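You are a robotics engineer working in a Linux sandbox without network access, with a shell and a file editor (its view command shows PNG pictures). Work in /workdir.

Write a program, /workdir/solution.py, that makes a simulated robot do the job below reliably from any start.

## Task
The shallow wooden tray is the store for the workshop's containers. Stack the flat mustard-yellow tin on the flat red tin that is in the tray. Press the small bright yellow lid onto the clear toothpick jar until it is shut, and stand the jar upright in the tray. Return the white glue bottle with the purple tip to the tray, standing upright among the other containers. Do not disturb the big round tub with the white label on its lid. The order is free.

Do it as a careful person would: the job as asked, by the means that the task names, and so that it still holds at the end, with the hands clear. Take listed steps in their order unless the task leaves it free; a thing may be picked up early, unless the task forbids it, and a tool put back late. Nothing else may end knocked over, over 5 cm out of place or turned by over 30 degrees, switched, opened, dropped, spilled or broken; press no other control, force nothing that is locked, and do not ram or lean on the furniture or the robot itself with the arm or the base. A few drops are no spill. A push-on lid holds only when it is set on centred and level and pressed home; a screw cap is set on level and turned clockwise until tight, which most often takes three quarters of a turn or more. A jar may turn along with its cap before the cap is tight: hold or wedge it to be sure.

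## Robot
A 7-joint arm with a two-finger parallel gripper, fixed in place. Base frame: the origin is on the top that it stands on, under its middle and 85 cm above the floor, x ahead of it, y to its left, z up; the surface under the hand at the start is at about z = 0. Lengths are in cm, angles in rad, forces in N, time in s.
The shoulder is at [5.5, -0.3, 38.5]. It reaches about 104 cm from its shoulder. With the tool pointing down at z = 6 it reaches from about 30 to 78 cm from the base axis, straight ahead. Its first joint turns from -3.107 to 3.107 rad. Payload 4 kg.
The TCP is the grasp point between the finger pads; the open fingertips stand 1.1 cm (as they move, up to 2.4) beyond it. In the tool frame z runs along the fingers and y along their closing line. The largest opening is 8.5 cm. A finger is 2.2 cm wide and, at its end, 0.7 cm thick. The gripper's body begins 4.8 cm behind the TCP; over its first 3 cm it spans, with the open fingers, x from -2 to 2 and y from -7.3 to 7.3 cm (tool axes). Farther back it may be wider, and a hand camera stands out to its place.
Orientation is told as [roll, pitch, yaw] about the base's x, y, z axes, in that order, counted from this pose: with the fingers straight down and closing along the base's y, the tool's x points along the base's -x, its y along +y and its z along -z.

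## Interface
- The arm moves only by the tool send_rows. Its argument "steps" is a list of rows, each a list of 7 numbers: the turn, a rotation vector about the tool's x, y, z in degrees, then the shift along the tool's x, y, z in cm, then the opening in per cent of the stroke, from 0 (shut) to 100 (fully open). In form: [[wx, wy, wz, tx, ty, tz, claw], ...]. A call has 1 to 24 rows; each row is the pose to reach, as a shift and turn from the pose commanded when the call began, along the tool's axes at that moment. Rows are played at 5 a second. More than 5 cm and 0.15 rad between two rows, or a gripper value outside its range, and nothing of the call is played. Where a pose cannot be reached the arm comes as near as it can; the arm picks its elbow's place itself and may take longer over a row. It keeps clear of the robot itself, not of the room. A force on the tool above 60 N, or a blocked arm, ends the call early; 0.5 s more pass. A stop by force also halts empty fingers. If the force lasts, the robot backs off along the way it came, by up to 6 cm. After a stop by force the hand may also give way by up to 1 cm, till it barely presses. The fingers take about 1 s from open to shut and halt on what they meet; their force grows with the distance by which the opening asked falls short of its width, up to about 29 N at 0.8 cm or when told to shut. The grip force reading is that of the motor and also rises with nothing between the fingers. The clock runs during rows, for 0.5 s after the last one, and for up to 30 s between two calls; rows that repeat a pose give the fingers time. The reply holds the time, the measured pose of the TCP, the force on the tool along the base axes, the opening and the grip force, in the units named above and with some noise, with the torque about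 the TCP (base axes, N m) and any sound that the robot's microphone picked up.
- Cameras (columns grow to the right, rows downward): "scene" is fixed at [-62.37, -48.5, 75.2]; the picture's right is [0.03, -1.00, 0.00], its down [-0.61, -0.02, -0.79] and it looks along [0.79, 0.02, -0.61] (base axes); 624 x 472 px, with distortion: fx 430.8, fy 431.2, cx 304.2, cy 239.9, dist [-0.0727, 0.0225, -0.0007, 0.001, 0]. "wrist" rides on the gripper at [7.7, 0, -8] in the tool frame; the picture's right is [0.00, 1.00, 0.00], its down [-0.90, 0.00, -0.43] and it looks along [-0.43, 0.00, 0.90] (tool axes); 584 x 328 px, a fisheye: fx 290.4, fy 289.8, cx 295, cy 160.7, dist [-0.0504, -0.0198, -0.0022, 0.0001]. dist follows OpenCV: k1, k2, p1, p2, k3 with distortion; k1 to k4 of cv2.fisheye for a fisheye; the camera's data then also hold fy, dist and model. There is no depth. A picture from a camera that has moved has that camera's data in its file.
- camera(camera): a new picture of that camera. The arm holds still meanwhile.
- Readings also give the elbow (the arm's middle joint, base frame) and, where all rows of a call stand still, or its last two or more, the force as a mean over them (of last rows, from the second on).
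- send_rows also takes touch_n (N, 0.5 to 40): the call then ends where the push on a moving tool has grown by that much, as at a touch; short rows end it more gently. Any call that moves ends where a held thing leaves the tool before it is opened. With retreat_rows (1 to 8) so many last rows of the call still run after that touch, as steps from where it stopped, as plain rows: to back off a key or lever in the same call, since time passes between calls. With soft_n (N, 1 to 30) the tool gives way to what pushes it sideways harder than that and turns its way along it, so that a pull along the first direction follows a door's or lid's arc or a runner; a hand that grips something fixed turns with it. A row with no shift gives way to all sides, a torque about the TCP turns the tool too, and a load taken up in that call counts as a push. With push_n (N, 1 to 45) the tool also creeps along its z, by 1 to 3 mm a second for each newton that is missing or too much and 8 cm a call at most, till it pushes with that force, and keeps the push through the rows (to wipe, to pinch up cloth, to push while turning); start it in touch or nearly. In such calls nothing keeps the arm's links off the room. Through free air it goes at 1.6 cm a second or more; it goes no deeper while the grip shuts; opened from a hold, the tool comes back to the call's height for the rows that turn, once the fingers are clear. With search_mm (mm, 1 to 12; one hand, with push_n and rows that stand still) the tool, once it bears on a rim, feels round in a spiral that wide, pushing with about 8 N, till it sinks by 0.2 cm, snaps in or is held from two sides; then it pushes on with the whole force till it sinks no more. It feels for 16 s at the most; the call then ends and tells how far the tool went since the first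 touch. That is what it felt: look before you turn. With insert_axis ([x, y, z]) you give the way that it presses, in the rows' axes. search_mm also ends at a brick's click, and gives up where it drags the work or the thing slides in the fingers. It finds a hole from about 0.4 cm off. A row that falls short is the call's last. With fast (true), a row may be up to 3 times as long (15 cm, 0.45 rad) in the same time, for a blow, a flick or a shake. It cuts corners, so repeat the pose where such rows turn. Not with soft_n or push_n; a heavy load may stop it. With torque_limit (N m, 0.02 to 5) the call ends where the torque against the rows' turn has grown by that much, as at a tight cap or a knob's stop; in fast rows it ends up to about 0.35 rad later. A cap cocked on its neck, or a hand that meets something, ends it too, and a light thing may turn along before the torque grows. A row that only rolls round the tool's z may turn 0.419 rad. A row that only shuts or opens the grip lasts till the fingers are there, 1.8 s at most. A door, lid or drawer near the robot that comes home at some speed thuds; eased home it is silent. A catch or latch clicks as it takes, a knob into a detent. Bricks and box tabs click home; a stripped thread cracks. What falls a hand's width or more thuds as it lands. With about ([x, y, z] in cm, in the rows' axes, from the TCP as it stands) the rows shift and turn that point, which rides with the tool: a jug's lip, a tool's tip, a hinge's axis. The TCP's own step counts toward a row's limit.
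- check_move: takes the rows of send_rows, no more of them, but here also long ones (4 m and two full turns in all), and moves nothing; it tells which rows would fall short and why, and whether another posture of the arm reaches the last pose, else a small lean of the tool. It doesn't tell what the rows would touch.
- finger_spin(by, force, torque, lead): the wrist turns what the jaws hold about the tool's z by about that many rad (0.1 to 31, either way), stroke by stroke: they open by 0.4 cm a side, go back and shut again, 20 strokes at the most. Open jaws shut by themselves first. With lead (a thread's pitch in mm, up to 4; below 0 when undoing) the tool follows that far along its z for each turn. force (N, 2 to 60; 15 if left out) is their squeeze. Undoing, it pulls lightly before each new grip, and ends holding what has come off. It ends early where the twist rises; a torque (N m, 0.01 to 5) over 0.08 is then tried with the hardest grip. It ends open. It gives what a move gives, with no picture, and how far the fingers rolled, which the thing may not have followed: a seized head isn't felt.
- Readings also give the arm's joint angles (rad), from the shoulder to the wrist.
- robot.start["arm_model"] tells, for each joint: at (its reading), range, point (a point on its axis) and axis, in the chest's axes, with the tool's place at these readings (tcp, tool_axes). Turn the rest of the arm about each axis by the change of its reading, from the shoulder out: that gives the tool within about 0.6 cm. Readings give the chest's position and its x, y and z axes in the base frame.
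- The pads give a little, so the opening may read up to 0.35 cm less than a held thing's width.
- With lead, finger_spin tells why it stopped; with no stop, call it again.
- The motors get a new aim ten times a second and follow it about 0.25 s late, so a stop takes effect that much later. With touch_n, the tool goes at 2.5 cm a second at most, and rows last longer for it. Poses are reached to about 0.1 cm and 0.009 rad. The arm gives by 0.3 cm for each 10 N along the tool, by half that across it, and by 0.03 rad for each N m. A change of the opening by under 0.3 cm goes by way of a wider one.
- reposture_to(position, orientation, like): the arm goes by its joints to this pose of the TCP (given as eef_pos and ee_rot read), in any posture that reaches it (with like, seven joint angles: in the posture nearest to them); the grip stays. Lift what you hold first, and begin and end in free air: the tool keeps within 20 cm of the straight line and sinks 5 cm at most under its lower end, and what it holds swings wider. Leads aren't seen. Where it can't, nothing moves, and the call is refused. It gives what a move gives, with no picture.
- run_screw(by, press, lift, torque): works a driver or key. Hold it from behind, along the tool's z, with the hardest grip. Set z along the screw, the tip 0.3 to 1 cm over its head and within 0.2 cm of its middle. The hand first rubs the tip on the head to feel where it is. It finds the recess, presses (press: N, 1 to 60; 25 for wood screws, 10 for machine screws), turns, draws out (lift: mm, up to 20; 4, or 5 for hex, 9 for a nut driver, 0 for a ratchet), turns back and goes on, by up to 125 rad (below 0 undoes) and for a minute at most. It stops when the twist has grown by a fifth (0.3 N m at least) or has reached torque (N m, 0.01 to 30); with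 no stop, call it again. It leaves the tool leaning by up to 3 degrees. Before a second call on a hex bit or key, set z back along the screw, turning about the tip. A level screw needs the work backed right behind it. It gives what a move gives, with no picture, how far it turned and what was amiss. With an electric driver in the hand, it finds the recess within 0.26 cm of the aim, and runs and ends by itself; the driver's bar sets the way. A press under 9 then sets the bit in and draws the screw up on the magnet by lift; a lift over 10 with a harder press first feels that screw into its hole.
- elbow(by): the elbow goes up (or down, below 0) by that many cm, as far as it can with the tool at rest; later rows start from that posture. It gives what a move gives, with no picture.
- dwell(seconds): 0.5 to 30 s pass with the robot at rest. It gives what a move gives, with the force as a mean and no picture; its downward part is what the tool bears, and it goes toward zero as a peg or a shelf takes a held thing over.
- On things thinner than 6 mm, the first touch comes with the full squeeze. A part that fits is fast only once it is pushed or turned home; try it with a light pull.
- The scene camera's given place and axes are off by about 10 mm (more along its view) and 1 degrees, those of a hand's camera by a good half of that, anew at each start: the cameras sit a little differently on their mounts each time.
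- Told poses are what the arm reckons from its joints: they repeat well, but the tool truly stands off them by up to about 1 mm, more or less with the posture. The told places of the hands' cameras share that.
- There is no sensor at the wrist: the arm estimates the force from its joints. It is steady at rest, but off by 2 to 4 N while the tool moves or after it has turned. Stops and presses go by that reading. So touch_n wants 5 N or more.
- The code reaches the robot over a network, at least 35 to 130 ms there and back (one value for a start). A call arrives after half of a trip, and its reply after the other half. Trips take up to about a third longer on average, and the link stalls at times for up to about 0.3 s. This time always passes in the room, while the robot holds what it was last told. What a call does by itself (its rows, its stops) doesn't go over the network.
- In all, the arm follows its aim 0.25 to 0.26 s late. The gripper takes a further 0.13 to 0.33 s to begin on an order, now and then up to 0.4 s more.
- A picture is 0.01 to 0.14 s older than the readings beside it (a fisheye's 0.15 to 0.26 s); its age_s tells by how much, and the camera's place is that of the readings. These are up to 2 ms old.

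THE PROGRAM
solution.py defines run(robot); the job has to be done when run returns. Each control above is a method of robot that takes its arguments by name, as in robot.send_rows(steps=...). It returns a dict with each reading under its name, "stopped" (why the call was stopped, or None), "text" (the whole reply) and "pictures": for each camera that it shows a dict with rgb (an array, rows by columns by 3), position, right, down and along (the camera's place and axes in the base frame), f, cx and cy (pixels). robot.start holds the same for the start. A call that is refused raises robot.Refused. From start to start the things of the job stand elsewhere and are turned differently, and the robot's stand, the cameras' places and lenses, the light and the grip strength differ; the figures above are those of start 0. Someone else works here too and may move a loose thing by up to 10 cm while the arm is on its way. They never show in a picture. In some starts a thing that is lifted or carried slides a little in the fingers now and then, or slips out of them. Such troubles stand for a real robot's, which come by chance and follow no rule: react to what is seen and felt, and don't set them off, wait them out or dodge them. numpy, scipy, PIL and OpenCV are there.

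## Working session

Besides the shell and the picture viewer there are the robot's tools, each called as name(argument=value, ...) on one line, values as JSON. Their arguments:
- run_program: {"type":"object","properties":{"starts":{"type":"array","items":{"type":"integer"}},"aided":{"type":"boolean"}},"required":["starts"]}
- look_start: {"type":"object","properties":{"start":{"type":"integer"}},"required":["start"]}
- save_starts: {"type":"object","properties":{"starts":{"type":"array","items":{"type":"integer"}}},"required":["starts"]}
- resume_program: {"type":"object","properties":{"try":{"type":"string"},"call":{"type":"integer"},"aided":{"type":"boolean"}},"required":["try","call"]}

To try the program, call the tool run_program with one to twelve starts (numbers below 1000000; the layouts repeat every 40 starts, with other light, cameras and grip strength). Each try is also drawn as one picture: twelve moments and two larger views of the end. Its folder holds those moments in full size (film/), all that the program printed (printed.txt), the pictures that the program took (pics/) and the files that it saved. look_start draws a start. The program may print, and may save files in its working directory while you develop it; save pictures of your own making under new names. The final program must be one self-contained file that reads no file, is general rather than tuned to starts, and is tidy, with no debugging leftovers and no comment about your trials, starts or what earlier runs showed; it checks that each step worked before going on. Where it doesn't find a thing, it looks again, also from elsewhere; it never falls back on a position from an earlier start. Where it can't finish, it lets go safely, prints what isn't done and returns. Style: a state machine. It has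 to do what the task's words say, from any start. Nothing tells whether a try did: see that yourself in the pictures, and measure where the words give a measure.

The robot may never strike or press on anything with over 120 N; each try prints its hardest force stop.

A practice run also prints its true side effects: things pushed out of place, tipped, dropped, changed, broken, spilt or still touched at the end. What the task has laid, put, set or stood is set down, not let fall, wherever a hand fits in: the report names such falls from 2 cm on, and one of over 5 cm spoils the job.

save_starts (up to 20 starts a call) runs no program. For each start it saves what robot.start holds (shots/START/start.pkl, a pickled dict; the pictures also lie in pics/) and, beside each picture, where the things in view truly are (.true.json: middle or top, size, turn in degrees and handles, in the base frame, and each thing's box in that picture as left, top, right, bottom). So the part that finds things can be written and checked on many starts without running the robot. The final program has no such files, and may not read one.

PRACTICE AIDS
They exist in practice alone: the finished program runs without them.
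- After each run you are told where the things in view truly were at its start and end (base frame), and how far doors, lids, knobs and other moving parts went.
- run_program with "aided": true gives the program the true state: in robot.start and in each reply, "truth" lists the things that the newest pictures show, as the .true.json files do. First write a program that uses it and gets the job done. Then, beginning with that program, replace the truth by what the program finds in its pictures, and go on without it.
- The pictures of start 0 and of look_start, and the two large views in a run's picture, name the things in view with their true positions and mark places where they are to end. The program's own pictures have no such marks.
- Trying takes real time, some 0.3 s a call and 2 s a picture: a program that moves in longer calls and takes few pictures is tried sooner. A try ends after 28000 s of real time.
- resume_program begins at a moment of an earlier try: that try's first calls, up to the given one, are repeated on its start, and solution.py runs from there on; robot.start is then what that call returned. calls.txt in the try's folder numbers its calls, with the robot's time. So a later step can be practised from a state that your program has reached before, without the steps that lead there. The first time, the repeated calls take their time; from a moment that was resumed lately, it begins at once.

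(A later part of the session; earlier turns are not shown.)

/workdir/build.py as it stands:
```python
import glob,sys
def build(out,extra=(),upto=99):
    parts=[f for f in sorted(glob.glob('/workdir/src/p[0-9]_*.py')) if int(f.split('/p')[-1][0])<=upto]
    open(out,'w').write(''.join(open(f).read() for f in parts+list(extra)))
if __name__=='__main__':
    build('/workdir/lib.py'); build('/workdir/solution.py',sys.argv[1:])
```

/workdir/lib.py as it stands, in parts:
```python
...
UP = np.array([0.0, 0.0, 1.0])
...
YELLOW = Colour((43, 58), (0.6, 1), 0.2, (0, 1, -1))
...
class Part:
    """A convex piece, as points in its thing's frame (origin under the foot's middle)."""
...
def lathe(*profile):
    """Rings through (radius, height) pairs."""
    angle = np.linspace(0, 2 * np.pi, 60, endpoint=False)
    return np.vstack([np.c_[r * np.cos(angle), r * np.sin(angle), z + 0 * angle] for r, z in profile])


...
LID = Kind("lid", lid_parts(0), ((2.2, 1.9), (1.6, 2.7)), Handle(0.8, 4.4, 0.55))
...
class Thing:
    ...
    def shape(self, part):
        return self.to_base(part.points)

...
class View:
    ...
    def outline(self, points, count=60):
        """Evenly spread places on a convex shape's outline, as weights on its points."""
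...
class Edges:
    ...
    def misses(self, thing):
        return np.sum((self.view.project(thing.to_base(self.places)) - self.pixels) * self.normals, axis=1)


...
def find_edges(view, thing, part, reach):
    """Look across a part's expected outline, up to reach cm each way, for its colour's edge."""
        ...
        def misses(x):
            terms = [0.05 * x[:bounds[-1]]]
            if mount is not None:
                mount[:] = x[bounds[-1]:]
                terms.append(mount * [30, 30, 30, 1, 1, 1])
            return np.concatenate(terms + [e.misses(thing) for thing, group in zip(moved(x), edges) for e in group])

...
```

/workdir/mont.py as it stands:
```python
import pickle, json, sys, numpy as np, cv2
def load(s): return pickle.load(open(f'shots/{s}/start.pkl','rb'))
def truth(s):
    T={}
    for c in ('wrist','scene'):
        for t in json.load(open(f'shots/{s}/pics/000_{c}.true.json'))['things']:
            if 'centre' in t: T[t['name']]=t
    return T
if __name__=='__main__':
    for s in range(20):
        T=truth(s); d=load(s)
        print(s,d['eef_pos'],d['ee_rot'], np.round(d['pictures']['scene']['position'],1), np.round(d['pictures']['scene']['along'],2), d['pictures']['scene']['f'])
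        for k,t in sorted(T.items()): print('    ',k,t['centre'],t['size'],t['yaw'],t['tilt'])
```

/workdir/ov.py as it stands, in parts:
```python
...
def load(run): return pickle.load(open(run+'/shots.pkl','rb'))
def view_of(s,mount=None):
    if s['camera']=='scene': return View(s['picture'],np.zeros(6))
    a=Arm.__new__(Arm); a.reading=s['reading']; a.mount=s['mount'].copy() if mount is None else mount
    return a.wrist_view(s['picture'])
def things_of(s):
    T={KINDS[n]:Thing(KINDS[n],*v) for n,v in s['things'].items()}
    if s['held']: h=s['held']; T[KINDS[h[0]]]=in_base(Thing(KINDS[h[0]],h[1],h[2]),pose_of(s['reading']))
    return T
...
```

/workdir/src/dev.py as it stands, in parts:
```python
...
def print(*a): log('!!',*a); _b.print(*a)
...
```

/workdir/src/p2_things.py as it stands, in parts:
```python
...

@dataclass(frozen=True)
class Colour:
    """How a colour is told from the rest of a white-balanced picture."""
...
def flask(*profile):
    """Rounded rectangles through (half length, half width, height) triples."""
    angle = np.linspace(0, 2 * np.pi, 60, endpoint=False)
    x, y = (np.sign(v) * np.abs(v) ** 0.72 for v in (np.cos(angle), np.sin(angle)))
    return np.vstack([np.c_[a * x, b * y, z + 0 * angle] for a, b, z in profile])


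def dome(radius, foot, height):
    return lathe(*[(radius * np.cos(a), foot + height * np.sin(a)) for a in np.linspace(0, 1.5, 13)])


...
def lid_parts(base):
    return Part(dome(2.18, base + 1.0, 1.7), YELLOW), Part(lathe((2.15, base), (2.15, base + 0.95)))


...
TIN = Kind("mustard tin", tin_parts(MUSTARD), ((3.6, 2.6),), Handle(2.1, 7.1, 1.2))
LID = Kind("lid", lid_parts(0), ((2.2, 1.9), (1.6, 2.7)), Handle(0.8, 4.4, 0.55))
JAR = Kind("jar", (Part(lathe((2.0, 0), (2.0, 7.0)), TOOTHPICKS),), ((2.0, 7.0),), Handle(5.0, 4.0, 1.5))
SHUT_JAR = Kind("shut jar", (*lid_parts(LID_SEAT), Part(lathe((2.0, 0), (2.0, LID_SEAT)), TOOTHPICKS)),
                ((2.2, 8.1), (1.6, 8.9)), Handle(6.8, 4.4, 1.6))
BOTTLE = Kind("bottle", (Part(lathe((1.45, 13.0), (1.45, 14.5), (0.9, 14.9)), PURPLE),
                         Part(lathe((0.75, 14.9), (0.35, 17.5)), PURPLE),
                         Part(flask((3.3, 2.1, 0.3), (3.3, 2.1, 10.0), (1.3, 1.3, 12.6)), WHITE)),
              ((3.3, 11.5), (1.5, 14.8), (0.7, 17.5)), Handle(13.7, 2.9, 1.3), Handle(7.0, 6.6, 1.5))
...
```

```bash
cd /workdir && cat ov.py m7.py t2.py t6.py; ls runs; ls runs/008_start2 runs/009_start5; cat shots/2/pics/*wrist*.true.json | head -c 2500
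```

```text
"""overlay tool: python ov.py rundir idx... (draws believed things and held thing)"""
import sys,pickle
from lib import *
np.set_printoptions(precision=2,suppress=True,linewidth=200)
KINDS={k.name:k for k in (TRAY,TUB,RED_TIN,TIN,LID,JAR,SHUT_JAR,BOTTLE)}
NAMES={'parts tray':TRAY,'wood filler tub':TUB,'stain tin':RED_TIN,'wax tin':TIN,'toothpick jar':JAR,'toothpick jar lid':LID,'glue bottle':BOTTLE}
def load(run): return pickle.load(open(run+'/shots.pkl','rb'))
def view_of(s,mount=None):
    if s['camera']=='scene': return View(s['picture'],np.zeros(6))
    a=Arm.__new__(Arm); a.reading=s['reading']; a.mount=s['mount'].copy() if mount is None else mount
    return a.wrist_view(s['picture'])
def things_of(s):
    T={KINDS[n]:Thing(KINDS[n],*v) for n,v in s['things'].items()}
    if s['held']: h=s['held']; T[KINDS[h[0]]]=in_base(Thing(KINDS[h[0]],h[1],h[2]),pose_of(s['reading']))
    return T
def truth_of(s): return {NAMES[t['name']]:t for t in s['truth'] or [] if 'centre' in t and t['name'] in NAMES}
def draw(v,things,scale=1.0,label='',gain=1.2,edges=False):
    im=cv2.resize(np.uint8(np.clip(v.rgb[:,:,::-1]*255*gain,0,255)),None,fx=scale,fy=scale,interpolation=cv2.INTER_CUBIC)
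    for c in cv2.findContours(v.blocked,cv2.RETR_LIST,cv2.CHAIN_APPROX_NONE)[0]: cv2.polylines(im,[np.int32(c*scale)],True,(255,100,0),1)
    for t in things:
        if not v.shows(v.project(t.mark),-60)[0] and t.kind is not TRAY and np.linalg.norm(t.mark-v.origin)>20: continue
        for p in t.kind.parts:
            for q in v.silhouette(t.shape(p)): cv2.circle(im,tuple(np.int32(np.round((q+.5)*scale-.5))),1,(0,255,0) if p.colour else (255,255,0),-1)
            if edges and p.colour:
                for q in find_edges(v,t,p,0.4).pixels: cv2.circle(im,tuple(np.int32(np.round((q+.5)*scale-.5))),1,(0,0,255),-1)
    cv2.putText(im,label,(5,18),0,0.6,(0,0,255),2); return im
def save(ims,cols=3):
    H=max(i.shape[0] for i in ims); W=max(i.shape[1] for i in ims)
    ims=[np.pad(i,((0,H-i.shape[0]),(0,W-i.shape[1]),(0,0))) for i in ims]
    while len(ims)%cols: ims.append(ims[0]*0)
    cv2.imwrite('/workdir/v/sheet.png',np.vstack([np.hstack(ims[i:i+cols]) for i in range(0,len(ims),cols)]))
if __name__=='__main__':
    S=load(sys.argv[1]); idx=list(map(int,sys.argv[2:])); sc=1.5 if len(idx)<=4 else 1.0
    save([draw(view_of(S[i]),things_of(S[i]).values(),sc,f"{i} {S[i]['state']} {S[i]['subject']}") for i in idx],2 if len(idx)<=4 else 3)
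from ov import *
S=load('runs/009_start5'); ims=[]
for s in S[8:]:
    v=view_of(s); k=KINDS[s['subject']]; t=things_of(s)[k]; c=t.foot; z=1.4 if k is LID else 14.5; h=3 if k is LID else 4
    n=unit(c[:2]-v.origin[:2]); tt=np.array([n[1],-n[0],0]); ray=unit(at_height(c,z)-v.origin); up=np.cross(tt,ray); up*=np.sign(up[2])
    u,w=np.meshgrid(np.linspace(-h,h,420),np.linspace(h,-h,420)); P=at_height(c,z)+u[...,None]*tt+w[...,None]*up
    im=np.uint8(np.clip(v.sample(v.rgb,v.project(P.reshape(-1,3)).reshape(420,420,2))[:,:,::-1]*330,0,255)).copy()
    for p in k.parts:
        Q=t.shape(p); Q=v.outline(Q)@Q; r=Q-v.origin; Q=v.origin+r*((at_height(c,z)-v.origin)@ray/(r@ray))[:,None]-at_height(c,z)
        for q in Q: cv2.circle(im,(int((q@tt+h)/2/h*419),int((h-q@up)/2/h*419)),1,(0,255,0),-1)
    cv2.putText(im,f'{np.degrees(np.arccos(-ray[2])):.0f} deg',(5,18),0,0.6,(0,0,255),2); ims.append(im)
save(ims,4)
from t1 import *
import lib
from scipy.sparse import lil_matrix
# model parameters
P0=dict(tray_l=27.,tray_w=19.,tin_rt=3.5,tin_rl=3.6,tin_zl=1.7,tin_ch=0.1,jar_rb=2.0,jar_rt=2.0,lid_r=2.2,lid_f=0.8,lid_h=1.9,lid_c=0.0,tub_r=4.4,cap_r=1.45,cap_z0=12.8,cap_z1=14.4,cap_r2=0.9,cap_z2=14.8,noz_r0=.7,noz_r1=.35,bias=0.)
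def models(P):
    tin=lambda c:(Part(lathe((P['tin_rl'],P['tin_zl']),(P['tin_rl'],2.6-P['tin_ch']),(P['tin_rt'],2.6)),c),)
    return {TRAY:(Part(block(P['tray_l'],P['tray_w'],4),WOOD),),RED_TIN:tin(RED),TIN:tin(MUSTARD),JAR:(Part(lathe((P['jar_rb'],0),(P['jar_rt'],7)),TOOTHPICKS),),
      LID:(Part(np.vstack([lathe((P['lid_r'],P['lid_f'])),dome(P['lid_r'],P['lid_f']+P['lid_c'],P['lid_h']-P['lid_c'])]),YELLOW),),TUB:(Part(lathe((P['tub_r'],9.3)),WHITE),),
      BOTTLE:(Part(lathe((P['cap_r'],P['cap_z0']),(P['cap_r'],P['cap_z1']),(P['cap_r2'],P['cap_z2'])),PURPLE),Part(lathe((P['noz_r0'],14.8),(P['noz_r1'],17.5)),PURPLE))}
D=[]
def lens(V,x):
    for _,v in V:
        if not hasattr(v,'f0'): v.f0,v.c0,v.d0=v.focal.copy(),v.centre.copy(),v.dist.copy()
        v.focal=v.f0*(1+0.01*np.array([x[-5],x[-5]+x[-4]])); v.centre=v.c0+3*x[-3:-1]; v.dist=v.d0+[0.01*x[-1],0,0,0]
USE={'survey':[TRAY,RED_TIN,TIN,TUB,LID,BOTTLE],'red':[RED_TIN,TUB,LID,TIN],'wax':[TIN,JAR],'jar':[JAR,TIN],'jarheld':[JAR],'lid':[LID,BOTTLE],'glue':[BOTTLE,LID,TUB]}
for run in RUNS:
    S=shots(run); T=true_things(S); mount=np.zeros(6); V=[]
    for i,(tag,c,p,r) in enumerate(S):
        if c=='wrist' and tag in USE and not(tag=='jarheld' and i==len(S)-1):
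            v=View(p,mount); v.blocked[205:,:215]=1; v.blocked[205:,375:]=1; V.append((tag,v))
    fit([T[k] for k in (TRAY,RED_TIN,TIN)],[TURNING,STANDING,STANDING],[v for t,v in V if t in('survey','red','wax')],(1.2,0.6,0.3),mount)
    D.append((T,mount,V))
P=dict(P0); keys=list(P); KS=[TRAY,RED_TIN,TIN,TUB,LID,BOTTLE,JAR]; NR=7+2*len(KS)+5
X=np.zeros((len(D),NR)); X[:,:6]=[d[1] for d in D]
def place(T,k,x): i=KS.index(k); return T[k].nudged(np.r_[x[7+2*i:9+2*i],x[6],0,0,0])
for it,reach in enumerate((0.4,0.3,0.2,0.15,0.15)):
    M=models(P); E=[]
    for (T,mount,V),x in zip(D,X):
        mount[:]=x[:6]; lens(V,x); e=[]
        for tag,v in V:
            for k in USE[tag]:
                if k not in T: continue
                t=replace(place(T,k,x),kind=replace(k,parts=M[k]))
                for j,part in enumerate(M[k]):
                    if not v.shows(v.project(t.to_base(part.points.mean(0))),20)[0]: continue
                    ed=find_edges(v,t,part,reach)
                    if len(ed.pixels)<15: continue
                    W=v.outline(t.to_base(part.points)); idx=np.argmin(np.linalg.norm((W@part.points)[None]-ed.places[:,None],axis=2),1)
                    e.append((k,j,ed,W[idx],tag))
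        E.append(e)
    def res(z,split=False):
        Q=dict(zip(keys,z[:len(keys)])); M=models(Q); out=[(z[:len(keys)]-list(P0.values()))*2]
        for (T,mount,V),x,e in zip(D,z[len(keys):].reshape(-1,NR),E):
            mount[:]=x[:6]; lens(V,x); PL={k:place(T,k,x) for k in KS if k in T}
            out.append(np.r_[x[6]*5,x[7:-5]*8,x[-5:]])
            for k,j,ed,W,tag in e:
                ed.places=W@M[k][j].points; out.append(ed.misses(PL[k])+Q['bias'])
        return np.concatenate(out)
    z=np.r_[list(P.values()),X.ravel()]
    n=len(res(z)); Sp=lil_matrix((n,len(z))); Sp[:,:len(keys)]=1; a=len(keys)
    for i,e in enumerate(E):
        m=NR-6+sum(len(q[2].pixels) for q in e); Sp[a:a+m,len(keys)+i*NR:len(keys)+(i+1)*NR]=1; a+=m
    from scipy.optimize._numdiff import approx_derivative,group_columns
    g=group_columns(Sp.tocsr())
    for _ in range(5):
        r=res(z); J=approx_derivative(res,z,method='2-point',abs_step=1e-5,sparsity=(Sp.tocsr(),g)).toarray(); w=1/(1+(r/(0.4+reach))**2)
        z=z-np.linalg.solve(J.T@(w[:,None]*J)+1e-6*np.eye(len(z)),J.T@(w*r))
    res(z); P=dict(zip(keys,z[:len(keys)])); X=z[len(keys):].reshape(-1,NR)
print({k:round(float(v),3) for k,v in P.items()})
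for x in X: print(np.degrees(x[:3]),x[3:6],x[6:7],x[-5:])
R={}
for (T,mount,V),x,e in zip(D,X,E):
    for k,j,ed,W,tag in e: R.setdefault((k.name,j,tag),[]).append(ed.misses(place(T,k,x))+P['bias'])
for k,v in sorted(R.items()): v=np.concatenate(v); print(k,len(v),np.percentile(v,[10,50,90]))
import pickle; pickle.dump(X,open('v/X.pkl','wb'))

for (T,mount,V),x,e in list(zip(D,X,E))[:4]:
    o=[]
    for tag,v in V:
        q=[(ed.misses(place(T,k,x))+P['bias'],ed.normals) for k,j,ed,W,_ in e if ed.view is v]
        if not q: continue
        r=np.concatenate([a for a,b in q]); N=np.vstack([b for a,b in q]); ok=abs(r)<2.5
        s=np.linalg.lstsq(np.c_[N,np.ones(len(N))][ok],r[ok],rcond=None)[0]; o.append(f'{tag}{s}{np.std(r[ok]-np.c_[N,np.ones(len(N))][ok]@s):.2f}')
    print(*o)
from t1 import *
from mont import load,truth
def world_of(s):
    T=truth(s); tb=T['wood filler tub']; Q=turn(np.radians(tb['yaw']+90)*UP); c=at_height(np.array(tb['centre'])+Q@[6.5,-2.5,0],0)
    w=World(); tr=Thing(TRAY,c,Q); w.note(tr)
    for k,p in ((TUB,(-6.5,2.5,.4)),(RED_TIN,(7,4.5,.4)),(TIN,(-7,22,0)),(JAR,(9,22,0)),(LID,(10,-23,0))): w.note(Thing(k,tr.to_base(p)))
    if 'glue bottle' in T: w.note(Thing(BOTTLE,at_height(T['glue bottle']['centre'],0)))
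    w.walls=[(Q[:,0],31+Q[:,0]@c)]
    x,y=np.meshgrid(np.arange(-15,25,2.),np.arange(-52,50,2.)); w.bare=tr.to_base(np.c_[x.ravel(),y.ravel(),0*x.ravel()])
    return w
def do(w,k,foot,skip=()):
    m=plan_move(w,w.things[k],[foot],0.,skip)
    if m is None: return f'{k.name[:3]} NONE',None
    held=in_tool(w.things[k],m.grip); p,room=plan_standing(w,held,m.handle.width,m.foot,m.grip.roll,skip)
    try:
        r=plan_route(w,m.grip.shifted(1.5*UP),m.grip.roll,p.shifted(1.2*UP),m.handle.width,held); h=[in_base(held,q).foot[2] for q in r]; rs=f'{len(r)},{np.mean(h):.0f},{max(h):.0f}'
    except Setback: rs='NOROUTE'
    return f'{k.name[:3]} l{m.grip.lean:.1f} r{np.degrees(m.grip.roll):.0f}>{np.degrees(p.roll):.0f} {room:.1f} [{rs}]',m
if __name__=='__main__':
  for s in (0,1,4,9,19,23,27,30,36,38):
    w=world_of(s); t0=time.time(); o=[]
    o.append(do(w,TIN,w.things[RED_TIN].along(2.6))[0]); w.note(Thing(TIN,w.things[RED_TIN].along(2.6)))
    o.append(do(w,LID,w.things[JAR].along(7.0),(JAR,))[0]); w.note(Thing(SHUT_JAR,w.things.pop(JAR).foot)); del w.things[LID]
    js=w.tray_spot(SHUT_JAR,[BOTTLE]); o.append(do(w,SHUT_JAR,js)[0]); w.note(Thing(SHUT_JAR,js))
    if BOTTLE in w.things: o.append(do(w,BOTTLE,w.tray_spot(BOTTLE,[]))[0]+f' R{apart(w.things[BOTTLE].foot,[0,0]):.0f}')
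    print(s,*o,round(time.time()-t0,1),sep='|')
003_start0
004_start2
005_start2
006_start122
006_start162
006_start202
006_start242
006_start282
006_start322
006_start42
006_start82
007_start13
007_start18
007_start20
007_start27
007_start33
007_start38
007_start4
007_start9
008_start2
009_start5
runs/008_start2:
calls.txt
film
film.png
log.txt
pics
printed.txt
shots.pkl
solution.py

runs/009_start5:
calls.txt
film
film.png
log.txt
pics
printed.txt
shots.pkl
solution.py
{"time_s": 0.0, "things": [{"name": "wax tin", "centre": [0.0, -28.0, 1.2], "size": [6.8, 6.8, 2.4], "yaw": -90.0, "tilt": 0, "foot_top_z": [0.0, 2.4], "box": [425, -18, 452, 27]}, {"name": "stain tin", "centre": [14.0, -45.5, 1.6], "size": [6.8, 6.8, 2.4], "yaw": -90.0, "tilt": 0, "foot_top_z": [0.4, 2.8]}, {"name": "toothpick jar", "centre": [16.0, -28.0, 3.5], "size": [4.0, 4.0, 7.0], "yaw": -90.0, "tilt": 0, "foot_top_z": [0.0, 7.0], "box": [431, 93, 477, 134]}, {"name": "parts tray", "top": [7.0, -50.0, 0.4], "size": [17.4, 25.4], "yaw": -90.0}, {"name": "glue bottle", "centre": [12.3, -87.9, 8.8], "size": [6.6, 4.2, 17.5], "yaw": 147.0, "tilt": 0, "foot_top_z": [0.0, 17.5], "box": [18, 73, 93, 135]}, {"name": "wood filler tub", "centre": [0.5, -47.5, 4.8], "size": [11.0, 11.0, 8.9], "yaw": -90.0, "tilt": 0, "foot_top_z": [0.4, 9.3]}, {"name": "lid", "centre": [0.5, -47.5, 9.2], "size": [11.8, 11.8, 1.0], "yaw": -90.0, "tilt": 0, "foot_top_z": [8.7, 9.7], "box": [267, -68, 391, 35]}, {"name": "stain tin lid", "centre": [14.0, -45.5, 2.5], "size": [7.2, 7.2, 0.9], "yaw": -90.0, "tilt": 0, "foot_top_z": [2.1, 3.0], "box": [307, 62, 363, 116]}, {"name": "parts tray", "centre": [7.0, -50.0, 2.0], "size": [19.0, 27.0, 4.0], "yaw": -90.0, "tilt": 0, "foot_top_z": [0.0, 4.0], "box": [202, -58, 403, 142]},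 {"name": "toothpick jar lid", "centre": [17.0, -73.0, 1.4], "size": [4.4, 4.3, 2.7], "yaw": -90.0, "tilt": 0, "foot_top_z": [0.0, 2.7], "box": [133, 97, 164, 129]}, {"name": "wax tin lid", "centre": [0.0, -28.0, 2.2], "size": [7.2, 7.2, 0.9], "yaw": -90.0, "tilt": 0, "foot_top_z": [1.7, 2.6], "box": [426, -24, 483, 37]}]}
```

```bash
cd /workdir && python build.py && python - <<'E'
from ov import *
for r in ('008_start2','009_start5'):
    S=load('runs/'+r)
    print(r,[(i,s['state'][:4],(s['subject'] or '')[:3]) for i,s in enumerate(S)])
E
cat runs/008_start2/printed.txt | cut -c1-150 | uniq -c | head -40; python m7.py
```

```text
008_start2 [(0, 'surv', ''), (1, 'surv', ''), (2, 'surv', ''), (3, 'surv', ''), (4, 'surv', ''), (5, 'surv', ''), (6, 'surv', ''), (7, 'surv', ''), (8, 'appr', 'mus'), (9, 'appr', 'mus'), (10, 'gras', 'mus'), (11, 'gras', 'mus'), (12, 'carr', 'mus'), (13, 'carr', 'mus'), (14, 'insp', 'mus'), (15, 'insp', 'mus'), (16, 'appr', 'lid'), (17, 'appr', 'lid'), (18, 'insp', 'lid'), (19, 'insp', 'lid'), (20, 'appr', 'lid'), (21, 'appr', 'lid'), (22, 'insp', 'lid'), (23, 'insp', 'lid'), (24, 'appr', 'lid'), (25, 'appr', 'lid'), (26, 'insp', 'lid'), (27, 'insp', 'lid'), (28, 'appr', 'lid'), (29, 'appr', 'lid'), (30, 'insp', 'lid'), (31, 'insp', 'lid'), (32, 'appr', 'lid'), (33, 'appr', 'lid'), (34, 'insp', 'lid'), (35, 'insp', 'lid'), (36, 'appr', 'lid'), (37, 'appr', 'lid'), (38, 'insp', 'lid'), (39, 'insp', 'lid'), (40, 'appr', 'lid'), (41, 'appr', 'lid'), (42, 'insp', 'lid'), (43, 'insp', 'lid'), (44, 'appr', 'lid'), (45, 'appr', 'lid'), (46, 'insp', 'lid'), (47, 'insp', 'lid'), (48, 'appr', 'lid'), (49, 'appr', 'lid'), (50, 'insp', 'lid'), (51, 'insp', 'lid'), (52, 'appr', 'lid'), (53, 'appr', 'lid'), (54, 'insp', 'lid'), (55, 'insp', 'lid'), (56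, 'appr', 'bot'), (57, 'appr', 'bot'), (58, 'gras', 'bot'), (59, 'gras', 'bot'), (60, 'carr', 'bot')]
009_start5 [(0, 'surv', ''), (1, 'surv', ''), (2, 'surv', ''), (3, 'surv', ''), (4, 'surv', ''), (5, 'surv', ''), (6, 'surv', ''), (7, 'surv', ''), (8, 'exp', 'lid'), (9, 'exp', 'lid'), (10, 'exp', 'lid'), (11, 'exp', 'bot'), (12, 'exp', 'bot'), (13, 'exp', 'bot'), (14, 'exp', 'bot')]
      1 The mustard tin has slid by 0.2 cm in the fingers.
     10 approach: the lid is not seen where it was
      1 The bottle has slid by 0.8 cm in the fingers.
      1 carry: there is no room to set the bottle down
      1 Not done: the lid is not shut on the jar.
      1 Not done: the shut jar does not stand in the tray.
      1 Not done: the glue bottle does not stand in the tray.
```

View /workdir/v/sheet.png

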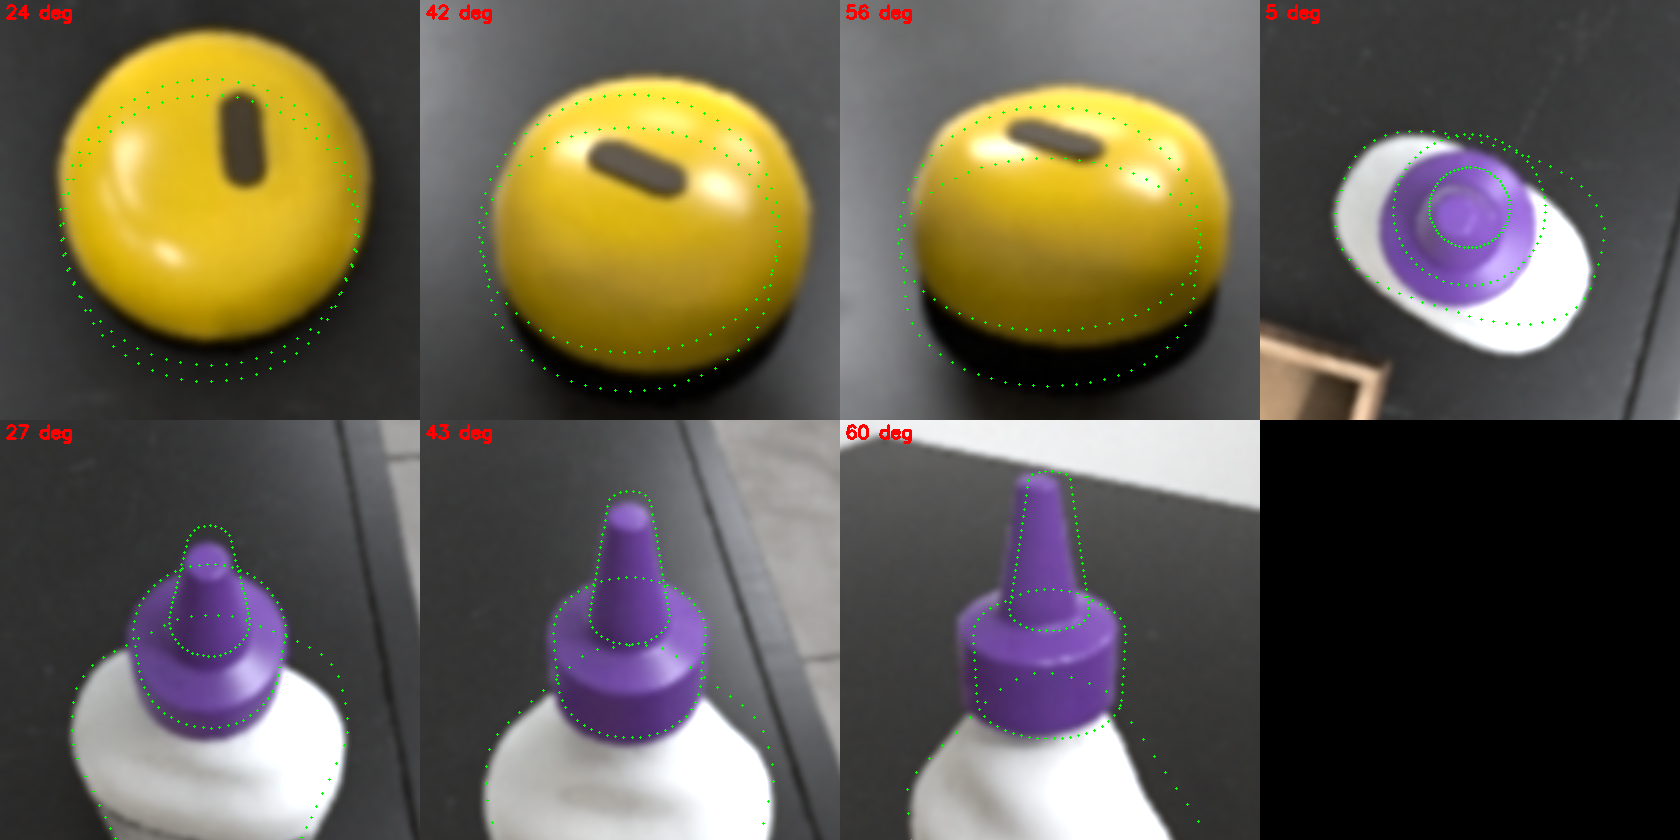

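```bash
cd /workdir && cat > t7.py <<'E'
from ov import *
from scipy.optimize import least_squares
A=load('runs/008_start2'); B=load('runs/009_start5')
groups=[[A[i] for i in (16,17,18,19)],[B[i] for i in (8,9,10)]]
def lidm(P):
    r,z0,z1,top,e,r0=P
    a=np.linspace(0,1.45,13)
    return Part(lathe((r0,z0),*[(r*np.cos(t)**e,z1+(top-z1)*np.sin(t)**e) for t in a]),YELLOW)
P=np.array([2.2,1.0,1.2,2.7,0.75,2.2]); X=np.zeros((2,2))
V=[[view_of(s) for s in g] for g in groups]; T=[things_of(g[-1])[LID] for g in groups]
for reach in (0.6,0.4,0.2,0.15,0.1,0.1):
    part=lidm(P); E=[]
    for vs,t,x in zip(V,T,X):
        t=Thing(replace(LID,parts=(part,)),t.foot+[*x,0])
        for v in vs:
            ed=find_edges(v,t,part,reach); W=v.outline(t.shape(part)); idx=np.argmin(np.linalg.norm((W@part.points)[None]-ed.places[:,None],axis=2),1); E.append((V.index(vs),ed,W[idx]))
    def res(z,sp=False):
        part=lidm(z[:6]); o=[(z[:6]-[2.2,1.0,1.2,2.7,0.75,2.2])*[1,1,1,10,1,1]]
        for i,(g,ed,W) in enumerate(E):
            ed.places=W@part.points; o.append(ed.misses(Thing(LID,T[g].foot+[*z[6+2*g:8+2*g],0]))+ed.normals@z[10+2*i:12+2*i])
        o.append(z[10:]*1.0)
        return o if sp else np.concatenate(o)
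    z=least_squares(res,np.r_[P,X.ravel(),np.zeros(2*len(E))],loss='cauchy',f_scale=1).x; P=z[:6]; X=z[6:10].reshape(2,2)
print(P,X,z[10:].reshape(-1,2)); print([np.percentile(r,[10,50,90]) for r in res(z,1)[1:-1]])
E
python t7.py
```

```text
[2.15 1.   1.04 2.82 0.49 2.2 ] [[ 0.05 -0.11]
 [-0.23  0.31]] [[ 0.22 -0.16]
 [-0.03 -0.12]
 [ 0.01  0.04]
 [-0.36 -0.14]
 [ 0.18 -0.44]
 [-0.42 -0.59]
 [-0.28 -0.49]]
[array([-0.01,  0.32,  0.57]), array([-0.54, -0.23, -0.05]), array([0.  , 0.26, 0.44]), array([-0.06,  0.14,  0.33]), array([-0.56, -0.18,  0.23]), array([-0.44, -0.09,  0.4 ]), array([-0.29, -0.02,  0.5 ])]/workdir/t7.py:8: RuntimeWarning: divide by zero encountered in scalar power
  return Part(lathe((r0,z0),*[(r*np.cos(t)**e,z1+(top-z1)*np.sin(t)**e) for t in a]),YELLOW)
/workdir/t7.py:20: RuntimeWarning: invalid value encountered in matmul
  ed.places=W@part.points; o.append(ed.misses(Thing(LID,T[g].foot+[*z[6+2*g:8+2*g],0]))+ed.normals@z[10+2*i:12+2*i])
```

```bash
cd /workdir && python - <<'E'
import re
s=open('t7.py').read()
s=s.replace("""    r,z0,z1,top,e,r0=P
    a=np.linspace(0,1.45,13)
    return Part(lathe((r0,z0),*[(r*np.cos(t)**e,z1+(top-z1)*np.sin(t)**e) for t in a]),YELLOW)""",
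"""    return Part(lathe((P[1],P[0]),(P[2],1.6),(P[3],2.1),(P[4],2.45),(P[5],2.7)),YELLOW)""").replace("[2.2,1.0,1.2,2.7,0.75,2.2]","[1.0,2.2,2.17,2.05,1.8,1.3]").replace("*[1,1,1,10,1,1]","")
open('t7.py','w').write(s)
E
python t7.py
```

```text
[0.99 2.15 2.17 2.05 1.9  1.3 ] [[ 0.04 -0.08]
 [-0.24  0.31]] [[ 0.16 -0.2 ]
 [-0.01 -0.07]
 [-0.07  0.04]
 [-0.12 -0.13]
 [ 0.21 -0.27]
 [-0.36 -0.53]
 [-0.18  0.01]]
[array([0.05, 0.31, 0.52]), array([-0.38, -0.17,  0.  ]), array([-0.08,  0.27,  0.39]), array([-0.21,  0.08,  0.39]), array([-0.44, -0.11,  0.11]), array([-0.16, -0.02,  0.19]), array([-0.32, -0.02,  0.25])]
```

```bash
cd /workdir && grep MV runs/009_start5/log.txt | cut -c1-110 | head -40; cat base1.py | head -50; grep -l search_mm runs/*/solution.py
```

```text
MV [0. 0. 0.] 1 2 {} err [ 0.02 -0.01  0.01] [-0.002, -0.002, 2.808]
MV [0. 0. 0.] 1 2 {} err [ 0.02 -0.01  0.01] [-0.002, -0.002, 2.808]
MV [0. 0. 0.] 1 2 {} err [ 0.02 -0.01  0.01] [-0.002, -0.002, 2.808]
MV [ 0.   0.  -0.3] 1 2 {} err [ 0.05  0.   -0.04] [-0.002, -0.002, 2.808]
MV [ 0.   0.  -0.3] 1 2 {} err [0.04 0.02 0.04] [-0.002, -0.002, 2.808]
MV [ 0.   0.  -0.3] 1 2 {} err [-0.01 -0.03 -0.02] [-0.002, -0.002, 2.808]
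MV [ 0.   0.  -0.3] 1 2 {} err [-0.01 -0.04  0.  ] [-0.002, -0.002, 2.808]
MV [ 0.   0.  -0.3] 1 2 {} err [ 0.   -0.04 -0.01] [-0.002, -0.002, 2.808]
MV [ 0.   0.  -0.3] 1 2 {} err [-0.01  0.   -0.01] [-0.002, -0.002, 2.808]
MV [0.05 0.   0.  ] 1 2 {} err [0.04 0.01 0.  ] [-0.002, -0.002, 2.808]
MV [0.05 0.   0.  ] 1 2 {} err [-0.01  0.01  0.  ] [-0.002, -0.002, 2.808]
MV [0.05 0.   0.  ] 1 2 {} err [ 0.05  0.06 -0.03] [-0.002, -0.002, 2.808]
MV [0.05 0.   0.  ] 1 2 {} err [-0.    0.06 -0.03] [-0.002, -0.002, 2.808]
MV [0.   0.05 0.  ] 1 2 {} err [-0.    0.01 -0.03] [-0.002, -0.002, 2.808]
MV [0.   0.05 0.  ] 1 2 {} err [ 0.09 -0.02 -0.01] [-0.002, -0.002, 2.808]
MV [0.   0.05 0.  ] 1 2 {} err [ 0.05  0.03 -0.01] [-0.002, -0.002, 2.808]
MV [0.   0.05 0.  ] 1 2 {} err [ 0.05 -0.02 -0.02] [-0.002, -0.002, 2.808]
MV [0.01 0.   0.  ] 1 2 {} err [ 0.04 -0.02 -0.02] [-0.002, -0.002, 2.808]
MV [0.01 0.   0.  ] 1 2 {} err [ 0.03 -0.02 -0.02] [-0.002, -0.002, 2.808]
MV [0.01 0.   0.  ] 1 2 {} err [ 0.02 -0.02 -0.02] [-0.002, -0.002, 2.808]
MV [0.01 0.   0.  ] 1 2 {} err [ 0.01 -0.02 -0.02] [-0.002, -0.002, 2.808]
MV [0. 0. 2.] 4 2 {} err [ 0.03 -0.    0.  ] [-0.002, -0.002, 2.808]
MV [ 0.  0. -2.] 10 2 {} err [ 0.04 -0.    0.01] [-0.002, -0.002, 2.808]
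MV [0. 0. 2.] 4 2 {} err [ 0.07 -0.   -0.03] [-0.002, -0.002, 2.808]
MV [ 0.  0. -2.] 10 2 {} err [ 0.04 -0.   -0.02] [-0.002, -0.002, 2.808]
MV [0. 0. 2.] 4 2 {} err [-0.02  0.01  0.01] [-0.002, -0.002, 2.808]
MV [ 0.  0. -2.] 10 2 {} err [ 0.05 -0.   -0.06] [-0.002, -0.002, 2.808]
MV [0. 0. 2.] 4 2 {} err [-0.01  0.02 -0.02] [-0.002, -0.002, 2.808]
MV [ 0.  0. -2.] 10 2 {} err [ 0.03 -0.02 -0.01] [-0.002, -0.002, 2.808]
MV [0. 0. 2.] 4 2 {} err [-0.01 -0.   -0.02] [-0.002, -0.002, 2.808]
MV [ 0.  0. -2.] 10 0 {'touch_n': 14} err [-0.01  0.03 -0.04] [-0.002, -0.002, 2.806]
MV [0. 0. 2.] 4 2 {} err [-0.02  0.05 -0.03] [-0.002, -0.002, 2.808]
MV [ 0.  0. -2.] 10 0 {'touch_n': 14} err [0.07 0.01 0.03] [-0.002, -0.002, 2.808]
MV [0. 0. 2.] 4 2 {} err [-0.01  0.03 -0.05] [-0.002, -0.002, 2.808]
MV [ 0.  0. -2.] 10 0 {'touch_n': 14} err [-0.01 -0.   -0.02] [-0.002, -0.002, 2.806]
import numpy as np, pickle
from scipy.spatial.transform import Rotation as Rot
DOWN=np.diag([-1.,1.,-1.])
AX=np.array([6.,0.])
def Rz(a): return Rot.from_euler('z',a).as_matrix()
def Ry(a): return Rot.from_euler('y',a).as_matrix()
def pose(r): return np.array(r['eef_pos']), Rot.from_euler('xyz',r['ee_rot']).as_matrix()@DOWN
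def orient(az,lean=0,roll=0):
    return Rz(az)@Ry(-lean)@Rz(roll)@np.diag([1.,-1.,-1.])
def azim(p): return np.arctan2(p[1]-AX[1],p[0]-AX[0])
LOG=open('log.txt','w')
def log(*a): print(*a,file=LOG,flush=True)
class Arm:
    def __init__(s,robot):
        s.robot=robot; s.last=robot.start; s.p,s.R=pose(s.last); s.claw=100
    def rows(s,poses,**kw):
        for i in range(0,len(poses),24):
            ch=poses[i:i+24]
            st=[[*np.degrees(Rot.from_matrix(s.R.T@R).as_rotvec()),*(s.R.T@(p-s.p)),s.claw] for p,R in ch]
            s.last=s.robot.send_rows(steps=[[float(x) for x in r] for r in st],**kw)
            s.p,s.R=ch[-1]
            p,R=pose(s.last)
            log('at',np.round(p,2),'err',np.round(p-s.p,2),(s.last['stopped'] or '')[:70],'F',s.last['ft_force'],'w',s.last['gripper_width'],s.last['finger_force'],'t',s.last['clock'],{k:v for k,v in s.last.items() if 'sound' in k or 'hear' in k})
            if s.last['stopped']:
                if 'touch_n' in kw: s.p=np.array([s.p[0],s.p[1],p[2]])
                else: s.p,s.R=p,R
                break
        return s.last
    def line(s,p,R,step=4,turn=0.13,**kw):
        p=np.array(p,float); w=Rot.from_matrix(s.R.T@R).as_rotvec()
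        n=int(max(1,np.ceil(np.linalg.norm(p-s.p)/step),np.ceil(np.linalg.norm(w)/turn)))
        return s.rows([(s.p+(p-s.p)*t,s.R@Rot.from_rotvec(w*t).as_matrix()) for t in np.arange(1,n+1)/n],**kw)
    def grip(s,w,n=2):
        s.claw=float(np.clip(w/8.5*100,0,100)); return s.rows([(s.p,s.R)]*n)
    def check(s,p,R):
        st=[[*np.degrees(Rot.from_matrix(s.R.T@R).as_rotvec()),*(s.R.T@(np.array(p)-s.p)),s.claw]]
        return s.robot.check_move(steps=[[float(x) for x in r] for r in st])
```

```bash
cd /workdir && python - <<'E'
s=open('src/p2_things.py').read()
a=s.index('def dome('); b=s.index('@dataclass(frozen=True)\nclass Handle')
s=s[:a]+s[b:]
s=s.replace("""    return Part(dome(2.18, base + 1.0, 1.7), YELLOW), Part(lathe((2.15, base), (2.15, base + 0.95)))""",
"""    dome = lathe((2.16, 1.0), (2.17, 1.6), (2.07, 2.1), (1.88, 2.45), (1.35, 2.7))
    return Part(dome + base * UP, YELLOW), Part(lathe((2.1, base), (2.1, base + 0.95)))""")
s=s.replace("((2.2, 1.9), (1.6, 2.7))","((2.2, 2.7),)").replace("((2.2, 8.1), (1.6, 8.9))","((2.2, 8.9),)")
s=s.replace("flask((3.3, 2.1, 0.3), (3.3, 2.1, 10.0), (1.3, 1.3, 12.6))","flask((3.3, 2.1, 0.3), (3.3, 2.1, 9.0), (1.25, 1.25, 12.6))")
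open('src/p2_things.py','w').write(s)
E
python build.py; python ov.py runs/008_start2 11 12 13 58 59 60
```

```text
(no output)
```

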